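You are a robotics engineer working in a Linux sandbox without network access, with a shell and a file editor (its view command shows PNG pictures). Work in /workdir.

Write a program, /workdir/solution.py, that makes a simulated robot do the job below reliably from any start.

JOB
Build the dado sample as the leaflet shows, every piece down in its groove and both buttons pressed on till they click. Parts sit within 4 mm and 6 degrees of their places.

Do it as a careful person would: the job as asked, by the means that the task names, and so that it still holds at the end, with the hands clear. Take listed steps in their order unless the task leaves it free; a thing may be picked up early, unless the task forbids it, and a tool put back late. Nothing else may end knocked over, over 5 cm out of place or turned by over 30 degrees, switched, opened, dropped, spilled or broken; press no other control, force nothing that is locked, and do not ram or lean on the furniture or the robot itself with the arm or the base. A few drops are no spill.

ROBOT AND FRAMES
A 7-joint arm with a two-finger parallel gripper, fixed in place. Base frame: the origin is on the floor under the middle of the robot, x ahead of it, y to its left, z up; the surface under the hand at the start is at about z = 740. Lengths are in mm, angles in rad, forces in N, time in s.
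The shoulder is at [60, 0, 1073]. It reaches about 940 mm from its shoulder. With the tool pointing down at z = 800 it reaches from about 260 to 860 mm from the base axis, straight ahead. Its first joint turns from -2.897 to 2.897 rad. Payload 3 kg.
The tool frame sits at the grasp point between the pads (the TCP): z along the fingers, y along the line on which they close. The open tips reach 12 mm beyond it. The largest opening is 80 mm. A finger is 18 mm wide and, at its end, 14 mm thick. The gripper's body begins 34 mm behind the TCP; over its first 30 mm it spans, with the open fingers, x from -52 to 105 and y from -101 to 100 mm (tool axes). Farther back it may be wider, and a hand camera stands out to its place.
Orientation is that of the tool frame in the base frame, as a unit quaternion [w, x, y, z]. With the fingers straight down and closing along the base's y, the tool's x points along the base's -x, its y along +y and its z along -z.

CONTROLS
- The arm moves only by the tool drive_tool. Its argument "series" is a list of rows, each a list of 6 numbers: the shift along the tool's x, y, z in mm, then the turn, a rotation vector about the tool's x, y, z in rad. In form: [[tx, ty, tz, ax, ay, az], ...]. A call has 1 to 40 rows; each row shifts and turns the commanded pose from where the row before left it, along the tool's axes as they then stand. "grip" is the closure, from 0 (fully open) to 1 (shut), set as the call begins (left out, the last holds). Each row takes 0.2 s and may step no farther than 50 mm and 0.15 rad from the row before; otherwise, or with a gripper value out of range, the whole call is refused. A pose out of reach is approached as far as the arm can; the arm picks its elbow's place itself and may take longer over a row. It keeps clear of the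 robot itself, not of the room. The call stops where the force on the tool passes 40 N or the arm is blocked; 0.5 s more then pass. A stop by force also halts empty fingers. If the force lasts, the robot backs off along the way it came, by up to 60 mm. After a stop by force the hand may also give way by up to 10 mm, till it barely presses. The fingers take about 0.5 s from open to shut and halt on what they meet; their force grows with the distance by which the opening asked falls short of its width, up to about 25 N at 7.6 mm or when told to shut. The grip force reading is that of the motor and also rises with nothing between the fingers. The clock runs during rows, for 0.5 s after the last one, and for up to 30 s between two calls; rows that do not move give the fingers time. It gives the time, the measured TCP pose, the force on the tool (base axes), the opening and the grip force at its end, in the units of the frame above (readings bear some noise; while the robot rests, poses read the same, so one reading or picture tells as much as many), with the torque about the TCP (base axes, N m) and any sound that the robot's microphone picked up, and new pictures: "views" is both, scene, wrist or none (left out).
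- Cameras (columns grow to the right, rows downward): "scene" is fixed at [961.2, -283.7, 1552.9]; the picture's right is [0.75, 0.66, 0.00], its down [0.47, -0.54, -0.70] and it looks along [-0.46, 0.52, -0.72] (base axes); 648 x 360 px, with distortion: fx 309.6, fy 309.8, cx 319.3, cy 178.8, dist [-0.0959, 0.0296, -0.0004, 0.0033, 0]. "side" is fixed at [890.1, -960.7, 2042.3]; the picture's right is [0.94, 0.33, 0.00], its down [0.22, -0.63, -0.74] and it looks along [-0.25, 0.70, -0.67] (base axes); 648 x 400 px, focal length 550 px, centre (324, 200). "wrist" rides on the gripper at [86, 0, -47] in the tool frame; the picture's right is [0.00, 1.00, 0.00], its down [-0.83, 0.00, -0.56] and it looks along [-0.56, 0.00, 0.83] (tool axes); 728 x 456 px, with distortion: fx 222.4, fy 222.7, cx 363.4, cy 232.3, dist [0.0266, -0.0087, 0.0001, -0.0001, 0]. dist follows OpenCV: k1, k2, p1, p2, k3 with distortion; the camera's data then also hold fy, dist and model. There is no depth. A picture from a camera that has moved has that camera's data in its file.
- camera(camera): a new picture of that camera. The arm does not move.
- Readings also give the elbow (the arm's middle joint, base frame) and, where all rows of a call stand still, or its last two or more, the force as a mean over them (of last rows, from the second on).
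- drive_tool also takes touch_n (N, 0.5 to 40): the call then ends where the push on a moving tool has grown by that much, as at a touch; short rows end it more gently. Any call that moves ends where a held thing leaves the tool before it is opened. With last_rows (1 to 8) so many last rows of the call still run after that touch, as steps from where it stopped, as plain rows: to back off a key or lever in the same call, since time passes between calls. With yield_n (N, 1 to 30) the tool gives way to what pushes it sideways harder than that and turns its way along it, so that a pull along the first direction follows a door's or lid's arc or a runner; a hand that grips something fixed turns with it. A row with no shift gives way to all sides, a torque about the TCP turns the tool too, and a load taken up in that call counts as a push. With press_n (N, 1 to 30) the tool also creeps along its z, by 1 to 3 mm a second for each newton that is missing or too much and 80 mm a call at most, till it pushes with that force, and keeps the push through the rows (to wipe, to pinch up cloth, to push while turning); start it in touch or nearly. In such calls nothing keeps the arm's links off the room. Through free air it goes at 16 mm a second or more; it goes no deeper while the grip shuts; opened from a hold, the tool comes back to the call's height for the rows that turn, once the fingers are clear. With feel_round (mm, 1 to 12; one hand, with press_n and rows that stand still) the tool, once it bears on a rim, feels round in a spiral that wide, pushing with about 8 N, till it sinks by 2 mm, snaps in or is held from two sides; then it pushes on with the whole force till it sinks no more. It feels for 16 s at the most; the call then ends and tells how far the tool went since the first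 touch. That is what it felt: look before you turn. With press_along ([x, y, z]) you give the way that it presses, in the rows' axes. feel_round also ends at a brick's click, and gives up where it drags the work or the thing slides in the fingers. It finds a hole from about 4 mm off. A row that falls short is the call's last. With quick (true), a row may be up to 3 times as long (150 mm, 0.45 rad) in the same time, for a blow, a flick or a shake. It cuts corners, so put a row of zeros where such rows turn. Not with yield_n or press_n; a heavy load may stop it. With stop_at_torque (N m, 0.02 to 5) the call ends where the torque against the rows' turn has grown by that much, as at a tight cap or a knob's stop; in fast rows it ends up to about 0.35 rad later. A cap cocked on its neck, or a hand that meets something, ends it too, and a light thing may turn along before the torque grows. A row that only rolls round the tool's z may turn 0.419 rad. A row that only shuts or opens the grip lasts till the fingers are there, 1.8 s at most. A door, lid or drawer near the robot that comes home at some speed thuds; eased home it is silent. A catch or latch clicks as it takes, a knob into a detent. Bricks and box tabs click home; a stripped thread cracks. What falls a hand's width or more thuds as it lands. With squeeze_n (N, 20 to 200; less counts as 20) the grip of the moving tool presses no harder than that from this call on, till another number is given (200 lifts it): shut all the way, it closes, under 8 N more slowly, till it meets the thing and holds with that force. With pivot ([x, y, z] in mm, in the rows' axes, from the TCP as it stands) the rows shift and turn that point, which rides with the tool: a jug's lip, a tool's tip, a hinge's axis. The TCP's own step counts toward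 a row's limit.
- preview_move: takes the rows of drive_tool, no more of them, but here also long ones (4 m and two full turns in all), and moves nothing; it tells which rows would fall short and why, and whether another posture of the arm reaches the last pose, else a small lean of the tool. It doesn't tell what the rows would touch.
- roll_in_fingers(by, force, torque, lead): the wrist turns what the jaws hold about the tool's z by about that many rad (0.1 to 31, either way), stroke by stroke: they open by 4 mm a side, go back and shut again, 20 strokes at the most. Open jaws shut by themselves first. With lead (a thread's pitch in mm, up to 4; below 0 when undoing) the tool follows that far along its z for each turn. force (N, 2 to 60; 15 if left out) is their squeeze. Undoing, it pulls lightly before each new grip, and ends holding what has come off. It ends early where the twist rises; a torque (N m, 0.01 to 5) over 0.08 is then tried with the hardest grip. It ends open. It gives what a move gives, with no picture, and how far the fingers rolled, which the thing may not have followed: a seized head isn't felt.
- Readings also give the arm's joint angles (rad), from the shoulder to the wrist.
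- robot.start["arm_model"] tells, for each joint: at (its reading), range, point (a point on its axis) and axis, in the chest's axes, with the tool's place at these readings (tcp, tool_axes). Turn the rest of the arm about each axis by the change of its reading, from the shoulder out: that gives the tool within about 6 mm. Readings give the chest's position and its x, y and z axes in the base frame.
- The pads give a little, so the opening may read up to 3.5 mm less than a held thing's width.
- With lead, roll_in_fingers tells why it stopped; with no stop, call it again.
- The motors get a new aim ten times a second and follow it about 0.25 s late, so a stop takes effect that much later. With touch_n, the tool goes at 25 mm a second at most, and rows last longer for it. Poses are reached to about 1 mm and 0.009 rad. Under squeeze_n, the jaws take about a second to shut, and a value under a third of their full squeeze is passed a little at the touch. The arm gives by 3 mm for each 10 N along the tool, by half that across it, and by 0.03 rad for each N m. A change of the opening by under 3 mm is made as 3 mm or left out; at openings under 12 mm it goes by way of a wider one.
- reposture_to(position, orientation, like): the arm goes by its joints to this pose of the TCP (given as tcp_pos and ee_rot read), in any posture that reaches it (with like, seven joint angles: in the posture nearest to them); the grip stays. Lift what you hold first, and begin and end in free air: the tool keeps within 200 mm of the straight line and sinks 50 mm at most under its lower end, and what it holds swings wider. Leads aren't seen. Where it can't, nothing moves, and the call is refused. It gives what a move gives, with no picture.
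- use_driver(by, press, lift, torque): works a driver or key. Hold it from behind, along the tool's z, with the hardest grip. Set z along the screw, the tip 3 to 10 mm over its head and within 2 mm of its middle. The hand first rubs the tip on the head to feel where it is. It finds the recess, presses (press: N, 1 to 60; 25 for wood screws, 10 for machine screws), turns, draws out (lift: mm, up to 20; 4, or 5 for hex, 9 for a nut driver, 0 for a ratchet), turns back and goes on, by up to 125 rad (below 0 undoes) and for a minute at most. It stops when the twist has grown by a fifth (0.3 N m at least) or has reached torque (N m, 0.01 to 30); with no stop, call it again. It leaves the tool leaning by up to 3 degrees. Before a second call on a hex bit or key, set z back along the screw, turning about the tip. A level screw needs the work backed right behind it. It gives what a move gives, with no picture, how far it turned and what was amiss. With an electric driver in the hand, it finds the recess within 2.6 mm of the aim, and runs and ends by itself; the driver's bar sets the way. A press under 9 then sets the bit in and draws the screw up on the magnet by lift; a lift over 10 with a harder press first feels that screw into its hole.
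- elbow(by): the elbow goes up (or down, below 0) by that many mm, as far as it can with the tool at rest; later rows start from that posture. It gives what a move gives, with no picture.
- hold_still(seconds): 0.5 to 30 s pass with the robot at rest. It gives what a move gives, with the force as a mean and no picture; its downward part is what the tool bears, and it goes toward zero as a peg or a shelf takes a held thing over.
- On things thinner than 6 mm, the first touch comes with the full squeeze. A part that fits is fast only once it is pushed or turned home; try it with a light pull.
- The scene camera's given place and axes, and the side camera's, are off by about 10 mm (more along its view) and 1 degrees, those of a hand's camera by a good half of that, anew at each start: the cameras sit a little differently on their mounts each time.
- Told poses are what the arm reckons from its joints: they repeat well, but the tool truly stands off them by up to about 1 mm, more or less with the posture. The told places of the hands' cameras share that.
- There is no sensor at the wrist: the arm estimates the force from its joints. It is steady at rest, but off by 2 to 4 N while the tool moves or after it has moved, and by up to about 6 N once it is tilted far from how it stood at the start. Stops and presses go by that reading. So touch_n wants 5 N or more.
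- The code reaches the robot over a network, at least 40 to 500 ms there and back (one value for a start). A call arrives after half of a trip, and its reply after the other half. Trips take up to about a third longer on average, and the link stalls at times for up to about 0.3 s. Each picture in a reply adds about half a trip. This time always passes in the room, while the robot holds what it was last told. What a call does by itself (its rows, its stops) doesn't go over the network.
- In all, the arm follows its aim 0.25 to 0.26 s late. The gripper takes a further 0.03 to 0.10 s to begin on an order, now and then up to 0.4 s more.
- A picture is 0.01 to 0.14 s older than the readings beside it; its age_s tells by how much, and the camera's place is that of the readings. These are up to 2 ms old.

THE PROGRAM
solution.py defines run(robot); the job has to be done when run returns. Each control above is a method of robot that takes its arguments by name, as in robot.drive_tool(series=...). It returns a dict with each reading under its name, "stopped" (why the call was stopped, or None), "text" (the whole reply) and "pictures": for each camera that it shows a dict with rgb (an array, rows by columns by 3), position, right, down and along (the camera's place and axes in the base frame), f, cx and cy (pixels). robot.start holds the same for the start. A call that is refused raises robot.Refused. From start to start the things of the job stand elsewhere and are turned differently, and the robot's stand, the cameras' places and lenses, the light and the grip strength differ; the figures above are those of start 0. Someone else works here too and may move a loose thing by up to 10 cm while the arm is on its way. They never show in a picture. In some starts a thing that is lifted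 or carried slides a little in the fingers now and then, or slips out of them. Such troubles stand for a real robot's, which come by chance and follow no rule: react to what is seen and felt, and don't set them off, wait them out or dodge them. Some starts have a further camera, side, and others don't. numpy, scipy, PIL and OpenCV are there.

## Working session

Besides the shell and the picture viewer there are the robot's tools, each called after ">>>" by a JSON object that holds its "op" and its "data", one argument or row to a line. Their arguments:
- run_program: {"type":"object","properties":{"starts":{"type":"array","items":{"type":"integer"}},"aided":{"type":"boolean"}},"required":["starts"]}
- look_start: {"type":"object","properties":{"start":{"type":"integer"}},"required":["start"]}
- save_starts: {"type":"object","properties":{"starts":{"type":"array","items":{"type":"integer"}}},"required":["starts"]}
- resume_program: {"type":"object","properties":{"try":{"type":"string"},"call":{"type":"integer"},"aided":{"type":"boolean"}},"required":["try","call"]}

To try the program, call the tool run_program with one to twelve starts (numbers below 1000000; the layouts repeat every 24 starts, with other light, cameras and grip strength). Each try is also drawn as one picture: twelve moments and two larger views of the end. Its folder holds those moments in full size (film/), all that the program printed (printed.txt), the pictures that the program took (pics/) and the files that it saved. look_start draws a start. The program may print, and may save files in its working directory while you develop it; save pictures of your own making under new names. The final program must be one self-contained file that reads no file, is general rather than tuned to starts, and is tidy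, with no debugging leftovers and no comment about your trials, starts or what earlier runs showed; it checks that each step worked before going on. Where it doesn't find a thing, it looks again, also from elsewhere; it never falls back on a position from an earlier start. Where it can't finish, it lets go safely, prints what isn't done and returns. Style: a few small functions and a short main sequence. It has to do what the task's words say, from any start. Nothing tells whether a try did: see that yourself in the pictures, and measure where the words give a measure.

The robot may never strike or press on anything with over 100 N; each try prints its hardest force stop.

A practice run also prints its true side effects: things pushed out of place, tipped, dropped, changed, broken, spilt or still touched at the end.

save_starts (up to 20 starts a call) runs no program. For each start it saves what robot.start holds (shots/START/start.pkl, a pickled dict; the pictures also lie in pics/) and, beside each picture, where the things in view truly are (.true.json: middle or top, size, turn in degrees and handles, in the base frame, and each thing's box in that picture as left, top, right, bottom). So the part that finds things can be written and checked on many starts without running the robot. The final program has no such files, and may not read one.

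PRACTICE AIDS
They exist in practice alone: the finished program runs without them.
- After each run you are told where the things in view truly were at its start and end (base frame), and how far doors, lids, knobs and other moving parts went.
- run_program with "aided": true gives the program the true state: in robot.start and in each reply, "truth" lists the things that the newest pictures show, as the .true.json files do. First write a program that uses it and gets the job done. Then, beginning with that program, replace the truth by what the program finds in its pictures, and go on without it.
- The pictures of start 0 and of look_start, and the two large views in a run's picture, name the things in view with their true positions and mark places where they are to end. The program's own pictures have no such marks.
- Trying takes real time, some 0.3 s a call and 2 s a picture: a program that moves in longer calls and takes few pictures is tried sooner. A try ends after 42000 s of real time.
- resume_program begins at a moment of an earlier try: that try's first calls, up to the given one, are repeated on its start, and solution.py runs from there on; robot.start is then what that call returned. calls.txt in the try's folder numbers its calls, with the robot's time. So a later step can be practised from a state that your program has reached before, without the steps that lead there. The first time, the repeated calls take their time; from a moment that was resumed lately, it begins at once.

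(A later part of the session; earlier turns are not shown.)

View /workdir/v/z.png

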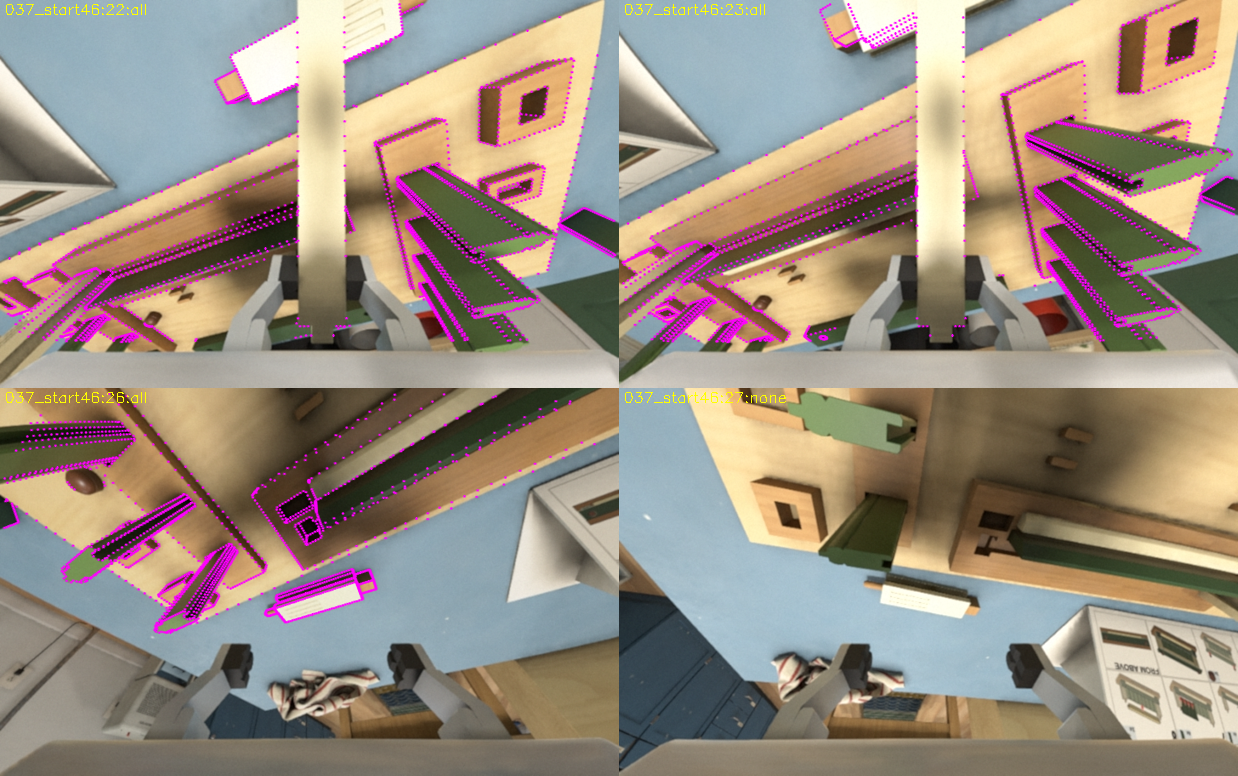

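```bash
cd /workdir && ls && wc -l src/*.py && cat build.sh
```

```text
__pycache__
build.sh
cache
cache_old
devlog.py
diag.py
diag2.py
ed.py
f1.txt
f2.txt
fake.py
ffmt.sh
known.py
lib.py
mk0.py
mkres.py
mont.py
none.txt
o1.txt
o2.txt
old
p1.txt
p2.txt
pics
rec.py
resume.py
runs
sh.py
shots
solution.py
src
src_c5
src_ctx10
src_ctx12
src_ctx13
src_ctx7
src_ctx8
src_ctx9
start0
t1.py
t10.py
t11.py
t12.py
t13.py
t14.py
t15.py
t16.py
t17.py
t18.py
t19.py
t2.py
t20.py
t21.py
t3.py
t30.py
t31.py
t32.py
t33.py
t34.py
t35.py
t4.py
t40.py
t41.py
t42.py
t43.py
t44.py
t45.py
t46.py
t47.py
t48.py
t49.py
t5.py
t50.py
t51.py
t52.py
t53.py
t54.py
t55.py
t56.py
t57.py
t58.py
t59.py
t6.py
t60.py
t61.py
t62.py
t63.py
t64.py
t65.py
t66.py
t67.py
t68.py
t69.py
t7.out
t7.py
t70.py
t71.py
t72.py
t73.py
t74.py
t75.py
t76.py
t77.py
t8.py
t9.py
tab.py
tdrag.py
tmain.py
tmain_full.py
tprobe.py
tx.py
ty.py
v
   122 src/a_geom.py
    23 src/b2_kit.py
    90 src/b3_parts.py
    88 src/b_shapes.py
   102 src/c_arm.py
   179 src/e_vision.py
    29 src/f_find.py
   122 src/g_arm.py
   374 src/h_bench.py
   252 src/i_plan.py
   484 src/j_work.py
    16 src/k_main.py
  1881 total
#!/bin/bash
# usage: build.sh main.py [more.py]  -> solution.py
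cd /workdir; cat src/a_geom.py src/b_shapes.py src/b2_kit.py src/b3_parts.py src/c_arm.py src/e_vision.py src/f_find.py src/g_arm.py src/h_*.py src/i_*.py src/j_*.py src/k_main.py "$@" > solution.py; python -m py_compile solution.py
```

```bash
cd /workdir && cat src/i_plan.py src/k_main.py
```

```text
# ---------------------------------------------------------------- how to get a part to a place

PAD_AHEAD = 3.0
LEANS = (0, 10, 20, 27, 35, 45, 55, 63, 70, 80)
FINGER_GAPS = (10.0, 6.0, 4.0, 2.5)
WORK_ROOM = Boxes.of([(-290, 290, -200, -55, -20, 40)])
BEHIND = Boxes.of([(-300, 300, 40, 500, -100, 100)])
Hold = namedtuple("Hold", "tool width cost")  # the tool's pose in the part's frame and the width between the pads
Effort = namedtuple("Effort", "cost blockers room", defaults=([], NOTHING))
OUT_OF_REACH = Effort(np.inf)
Move = namedtuple("Move", "like hold place last blockers room")
Shove = namedtuple("Shove", "tool opening shift press")
Stroke = namedtuple("Stroke", "rake hold place shift")
RAKE_HOLDS = [Hold(frame((-115, 0, 19.5)) @ turned(Z, yaw) @ turned(Y, 180 - lean) @ frame(-PAD_AHEAD * Z), 24, 0)
              for yaw, lean in ((0, 20), (180, -20), (180, -35), (180, -48), (0, 0), (180, 0))]
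RAKE_SETS = [(slope, turn) for slope in (30, 20, 42, 55) for turn in (180, 90, 270) if slope > 20 or turn != 180]


@functools.cache
def holds_of(kind):
    shape, found = kind.shape, []
    for axis in np.flatnonzero(shape.size < 60)[:1 if kind.round else 3]:
        spots = [(shape.middle[k],) if k == axis else values for k, values in enumerate(kind.spots)]
        for ranked, side, quarter, angle in itertools.product(itertools.product(*map(enumerate, spots)), (1, -1), range(4), LEANS):
            (ranks, spot), y, z = zip(*ranked), side * np.eye(3)[axis], np.eye(3)[axis - 1]
            tool = frame(spot, np.c_[np.cross(y, z), y, z]) @ turned(Y, 90 * quarter + angle) @ frame(-PAD_AHEAD * Z)
            end_in_sight = abs(spot[0]) < 20 or min(spot[0] * tool[0, [0, 2]]) > -1
            if end_in_sight and PALM.at(tool).gap(shape.bulk) > 2.5:
                found.append(Hold(tool, shape.size[axis], 0.1 * sum(ranks)))
    return found


def room_for(tool, width, obstacles):
    """The widest opening that leaves the fingers as much room outside as inside, and the hand's clearance then."""
    gaps = [hand_boxes(width + 2 * gap).at(tool).gap(obstacles, 12) for gap in FINGER_GAPS]
    best = np.argmax(np.minimum(gaps, FINGER_GAPS) + 0.01 * np.array(gaps))
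    return width + 2 * FINGER_GAPS[best], gaps[best]


def rests_for(bench, part, keep_clear=NOTHING):
    """Poses in which the part can be put down for a while, on flat ground away from edges and tall things, each with a cost."""
    shape, pitch, rests = part.kind.shape, 8, []
    plan = lattice((-596, 600, -316, 120), pitch)
    grid = apply(bench.kit, plan)
    spots, level = grid.reshape(-1, 3), bench.kit[2, 3] + 1
    spots[:, 2] = ground(Boxes.join([bench.boxes(part), BEHIND.grown(-30).at(bench.kit), keep_clear]), spots)
    cost = np.maximum(130 - pitch * ndimage.distance_transform_edt(grid[..., 2] < level + 50), 0).ravel() / 60
    cost += np.maximum(np.abs(np.linalg.norm(spots[:, :2], axis=1) - 540) - 100, 0) / 100
    cost += np.maximum(120 + Boxes.of([(*TABLE_SPAN[:4], -200, 200)]).depth(plan.reshape(-1, 3)), 0) / 60
    cost += np.linalg.norm(plan + 130 * Y, axis=2).ravel() / 600 + np.where(spots[:, 2] < level, 0, np.inf)
    for face, yaw in itertools.product(part.kind.faces + part.kind.ends, range(0, 360, 30)):
        R, lift = turned(Z, yaw)[:3, :3] @ face, np.abs(face[2]) @ shape.size / 2
        footprint = (np.abs(lattice((-200, 201, -200, 201), pitch) @ R) < shape.size / 2 + 12).all(2).astype(np.uint8)
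        flat = cv2.morphologyEx(grid[..., 2], cv2.MORPH_GRADIENT, footprint, borderValue=0).ravel() < 1
        free = np.flatnonzero(flat & np.isfinite(cost) & (not part.kind.round or abs(face[2, 2]) > 0.9))
        for k in free[fittest(spots[free] / 4, -cost[free], 4, 1)]:
            rests.append((frame(spots[k] + lift * Z, bench.kit[:3, :3] @ R) @ frame(-shape.middle), cost[k] + 6 * (lift > 100)))
    return rests + cradles(bench, part)


def cradles(bench, part):
    """Rests over the racks' empty slots: for a button on its side, where it can't roll, and for the top rail on a tenon."""
    if part.kind not in (BUTTON, TOP_RAIL):
        return []
    height, axis, yaws, cost = (26.8, X, (90, 270), 0.5) if part.kind is BUTTON else (154.5, Y, (0, 180), 6)
    spots = apply(bench.kit, [(x, y, height) for x in (-RACK_X, RACK_X) for y in RACK_YS[:2]])
    return [(frame(spot, bench.kit[:3, :3]) @ turned(Z, yaw) @ turned(axis, side) @ frame(-part.kind.shape.middle), cost)
            for spot in spots[ground(bench.boxes(part), spots) < bench.kit[2, 3] + 19] for yaw in yaws for side in (90, 270)]


def next_faces(bench, button):
    """Poses that take a button on towards its foot: from its head onto its side, and from there upright."""
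    shape, goals = button.kind.shape, []
    rests = cradles(bench, button) if button.pose[2, 2] < -0.2 else [rest for rest in rests_for(bench, button) if rest[0][2, 2] > 0.9]
    for (rest, cost), tip in itertools.product(rests, (0, 10, -10, 20, -20, 27, -27)):
        tipped = rest @ button.kind.about_middle(turned(X, tip))
        low, level = (apply(T, shape.corners)[:, 2].min() for T in (tipped, rest))
        if tipped[2, 2] > button.pose[2, 2] + 0.25:
            goals.append((shifted(tipped, (level - low) * Z), cost + abs(tip) / 30))
    return goals


def cheapest_way(cost, first, last):
    """The cost of the cheapest chain (place, hold), (next place, same hold), ... from a first place to a last, and the chain."""
    reach, trail, best, way = np.where(first, 0, np.inf).astype(cost.dtype), [], np.inf, []
    while len(trail) < 4 and reach.min() < best:
        trail.append((reach, (reach[:, None] + cost).min(0)))
        reach = (trail[-1][1] + cost).min(1)
        place = np.where(last, reach, np.inf).argmin()
        if last[place] and reach[place] < best:
            best, way = reach[place], []
            for before, held in trail[::-1]:
                hold = (held + cost[place]).argmin()
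                way = [((before + cost[:, hold]).argmin(), hold), (place, hold)] + way
                place = way[0][0]
    return best, way


class Planner:
    """Finds how to bring a part to one of some goals, by way of rests and with loose parts moved aside if need be."""

    def __init__(self, joints, bench, part, movable=(), mouth=0, holds=()):
        self.joints, self.bench, self.part, self.holds = joints, bench, part, holds or holds_of(part.kind)
        self.headroom = max(120, mouth + 38)
        self.movable = {other: other.boxes.grown(2.5 * (other.kind.shape.size[2] > 55)) for other in movable}
        self.fixed = bench.boxes(part, *movable)
        self.tools = np.array([hold.tool for hold in self.holds])

    def leanings(self, place):
        """For each hold, how far the hand leans and the part's weight twists it; infinite under the table or out of reach."""
        tools = place @ self.tools
        lowest = (tools[:, 2, :3] @ hand_boxes(30).corners().T).min(1) + tools[:, 2, 3]
        lean, tilt = np.arccos(np.clip(-tools[:, 2, 2], -1, 1)), np.abs(tools[:, 2, 1])
        lever = np.linalg.norm((tools[:, :3, 3] - apply(place, self.part.kind.shape.middle))[:, :2], axis=1)
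        return np.where(((lowest > TABLE_Z) | (tilt > 0.1)) & (lean < 1.6) & (tilt < 0.65) & self.joints.within_reach(tools),
                        lean * (1 + lean) + 2 * tilt + lever / 40 + [hold.cost for hold in self.holds], np.inf)

    def hand_at(self, place, hold):
        """The hand's boxes, or None if it would touch what can't be moved."""
        hand = hand_boxes(hold.width + 2 * FINGER_GAPS[-1]).at(place @ hold.tool)
        return hand if hand.gap(self.fixed, 2) > 1.2 and hand.gap(ROBOT_FOOT) > 25 else None

    def effort(self, place, hold, headroom=120):
        """How awkward this hold is there and above (infinite: can't be done), the loose parts in its way, and the room it takes."""
        tool, hand = place @ hold.tool, self.hand_at(place, hold)
        if not hand:
            return Effort(np.inf)
        strain = 0
        for height in (headroom, 50, 0):
            low = self.joints.posture(shifted(tool, height * Z))
            strain = max(strain, self.joints.strain(low))
            if strain > 2 or self.joints.links(low).gap(self.fixed) < 10:
                return OUT_OF_REACH
        room = Boxes.join([hand.grown(0.5), self.joints.links(low).grown(8)])
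        lifted = self.part.kind.shape.bulk.at(shifted(place, 7 * Z)).grown(-2.5)
        blockers = [other for other, boxes in self.movable.items() if min(room.gap(boxes, 1), lifted.gap(other.boxes, 1)) < 0]
        staying = Boxes.join([self.fixed, *(boxes for other, boxes in self.movable.items() if other not in blockers)])
        tight = max(0, 3 / (room_for(tool, hold.width, staying)[1] + 0.5) - 0.5)
        return Effort(tight + max(0, strain - 0.25) + 6 * len(blockers), blockers, room)

    def first_move(self, start, goals, rests):
        """The first move of the best way from a pose, if there is one, given (pose, cost) of the goals and of the rests."""
        alike, turns = self.part.kind.alike, self.tools[:, :3, :3]
        places, prices = zip(*[(start @ like, 0) for like in alike], *goals, *rests)
        cost = np.array([self.leanings(place) + price + 1.7 for place, price in zip(places, prices)], np.float32)
        for k, miss in itertools.product(range(len(alike)), self.part.misses):
            cost[k] += 3 * ((places[k][:3, :3] @ turns * miss[:3, :3]).sum((1, 2)) > 2.9)
        index, known, failures, best = np.arange(len(places)) - len(alike), {}, np.zeros(len(places)), (np.inf, [])
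        last = (index >= 0) & (index < len(goals))
        while len(known) < 8000:
            least, way = cheapest_way(cost, index < 0, last)
            if best[0] <= least + 0.01 + len(known) / 1000:
                break
            for place, hold in sorted(set(way) - set(known)):
                effort = known[place, hold] = self.effort(places[place], self.holds[hold], self.headroom if last[place] else 120)
                cost[place, hold] += effort.cost - 0.2
                cost[place] += 3 * (effort is OUT_OF_REACH) * (turns == turns[hold]).all((1, 2))
                if effort.cost == np.inf:
                    failures[place] += 1
                    if failures[place] == 40:
                        cost[place, [k for k in np.flatnonzero(cost[place] < np.inf) if not self.hand_at(places[place], self.holds[k])]] = np.inf
                    break
            else:
                best = min(best, (sum(cost[stop] for stop in way), way))
        way, efforts = best[1], [known[stop] for stop in best[1]]
        return way and Move(alike[way[0][0]], self.holds[way[0][1]], places[way[1][0]], len(way) == 2,
                            sum((e.blockers for e in efforts), []), Boxes.join(e.room for e in efforts))

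    def touches(self, shift):
        """Where fingertips slide the part by a shift, behind it or on it, with their opening and the force to press with."""
        part, way, others = self.part, unit(shift), self.bench.boxes(self.part)
        corners, across = part.boxes.corners(), np.cross(unit(shift), Z)
        half, top, opening = np.ptp(corners @ way) / 2, corners[:, 2].max(), 80 * (np.ptp(corners @ across) > 120)
        behind = part.middle * (1, 1, 0) - (half + 18) * way
        swept = lattice((-15, 35 + np.linalg.norm(shift), -15 - opening / 2, 16 + opening / 2), 3).reshape(-1, 3) @ (way, across, Z)
        floor = ground(others, behind + swept).max()
        if top > floor + 5 and np.abs(across @ part.pose[:3, :3]).max() > 0.98:
            yield behind + (floor + 1.7) * Z, opening, 0
        for ahead in (0, half - 9) * bool(half > 0.8 * np.ptp(corners[:, 2])):
            point = part.middle + ahead * way
            height = ground(part.boxes, point[None])[0]
            if height > part.middle[2]:
                yield point * (1, 1, 0) + height * Z, 0, 7

    def shove_by(self, shift):
        """How the hand can slide the part by a shift, if it can."""
        way, others = unit(shift), self.bench.boxes(self.part)
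        for lean, (point, opening, press), yaw in itertools.product((0, 25, -25, 45, -45), self.touches(shift), (0, 180, 90, 270)):
            tool = tips_at(point, frame(rot=np.c_[way, np.cross(way, Z), -Z]) @ turned(Z, yaw) @ turned(Y, lean), opening)
            lead = hand_boxes(opening).at(tool).gap(self.part.boxes)
            path = [shifted(tool, k * (shift + (lead + 2) * way)) for k in np.linspace(0, 1, 8)]
            if (lead > (-3 if press else 2) and not (opening and yaw % 180)
                    and all(hand_boxes(opening).at(T).gap(others) > 1 for T in path)
                    and all(self.joints.strain(self.joints.posture(T)) < 2 for T in (tool, path[-1], shifted(tool, 60 * Z)))):
                return Shove(tool, opening, (path[-1] - tool)[:3, 3], press)
        return None

    def slides(self, lengths, bearings):
        """The shifts over the ground for which the part has room, each with its pose after it."""
        part, others = self.part, self.bench.boxes(self.part)
        for length, bearing in itertools.product(lengths, bearings):
            shift = length * turned(Z, bearing)[:3, 0]
            end = levelled(part.kind, shifted(part.pose, shift), others)
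            free = min(part.boxes.at(frame(k * shift + 3 * Z)).gap(others) for k in np.linspace(0, 1, 12)) > min(0, part.boxes.gap(others))
            on_table = Boxes.of([(*TABLE_SPAN[:4], -200, 200)]).at(self.bench.kit).depth(part.middle[None] + shift)[0] < -12
            if free and on_table and part.kind.shape.bulk.at(end).gap(others) > -1:
                yield shift, end

    def first_shove(self, goals, rests):
        """The shortest slide by hand after which there is a way, if there is one."""
        heading = bearing_of(self.part.pose[:3, np.abs(self.part.pose[2, :3]).argmin()])
        for shift, end in self.slides((10, 20, 32, 50, 75, 110), heading + np.array((0, 90, 180, 270, 45, 135, 225, 315))):
            shove = self.shove_by(shift)
            if shove and self.first_move(end, goals, rests):
                return shove
        return None

    def stroke_by(self, shift, rail, hold):
        """How a rail in this hold, sloping down, can draw or sweep the part by a shift, if it can."""
        part, way, raker = self.part, unit(shift), Planner(self.joints, self.bench, rail, holds=[hold])
        foot = part.middle * (1, 1, 0) + (part.boxes.corners()[:, 2].min() + 2) * Z
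        body, others = Boxes.join([rail.kind.shape.bulk, hand_boxes(hold.width).at(hold.tool)]), self.bench.boxes(part, rail)
        for slope, turn in RAKE_SETS:
            place = frame(foot) @ turned(Z, bearing_of(way) + turn) @ frame(14 * X) @ turned(Y, slope) @ frame(-136.5 * X)
            back = next((by for by in range(0, 150, 3) if body.at(shifted(place, -by * way)).gap(part.boxes) > 0), None)
            if back is not None and raker.leanings(shifted(place, -back * way))[0] < np.inf:
                path = [shifted(place, step - back * way) for step in np.linspace(-14 * way, shift, 14)]
                if all(body.at(T).gap(others) > 1 for T in path) and max(raker.effort(T, hold).cost for T in (path[0], path[-1])) < np.inf:
                    return Stroke(rail, hold, path[0], shift + 14 * way)
        return None

    def strokes(self, goals, rests):
        """Strokes with the top rail, in easy holds first: those after which there is a way, then those that bring the part nearer."""
        part, options, nearer = self.part, [], []
        for rail, hold in itertools.product([other for other in self.movable if other.kind is TOP_RAIL], RAKE_HOLDS):
            taker = Planner(self.joints, self.bench, rail, self.bench.loose(rail, part), holds=[hold])
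            cost = min(taker.leanings(rail.pose @ like)[0] + taker.effort(rail.pose @ like, hold).cost for like in TOP_RAIL.alike)
            options += [(cost, rail, hold)] * bool(cost < np.inf)
        slides = sorted(self.slides((30, 60, 100, 150), bearing_of(self.bench.kit[:3, 0]) + np.arange(0, 360, 22.5)),
                        key=lambda slide: np.linalg.norm((part.middle + slide[0])[:2]))
        for _, rail, hold in sorted(options, key=lambda option: option[0]):
            strokes = [(stroke, end) for shift, end in slides for stroke in [self.stroke_by(shift, rail, hold)] if stroke]
            yield from itertools.islice((stroke for stroke, end in strokes if self.first_move(end, goals, rests)), 1)
            nearer += [stroke for stroke, _ in strokes[:1] if unit(part.middle[:2]) @ stroke.shift[:2] < -30]
        yield from nearer

    def best_rest(self, rests):
        """The best of the rests that can be reached with the first hold, if any."""
        rests = sorted(((self.leanings(place)[0] + price, place) for place, price in rests), key=lambda rest: rest[0])
        return next((place for cost, place in rests if cost < np.inf and self.effort(place, self.holds[0]).cost < np.inf), None)


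def run(robot):
    builder, to_do = Builder(robot), list(STEPS)
    try:
        builder.take_stock()
        for part in builder.bench.parts:
            builder.fetch(part)
        while to_do:
            builder.fit(*to_do[0])
            to_do.pop(0)
        print("The sample is built and both buttons have clicked.")
    except Trouble as trouble:
        print(f"Giving up, as {trouble}. Not fitted:", ", ".join(kind.name for kind, _, _ in to_do))
    builder.arm.rise(80)
    builder.arm.grip(80)
```

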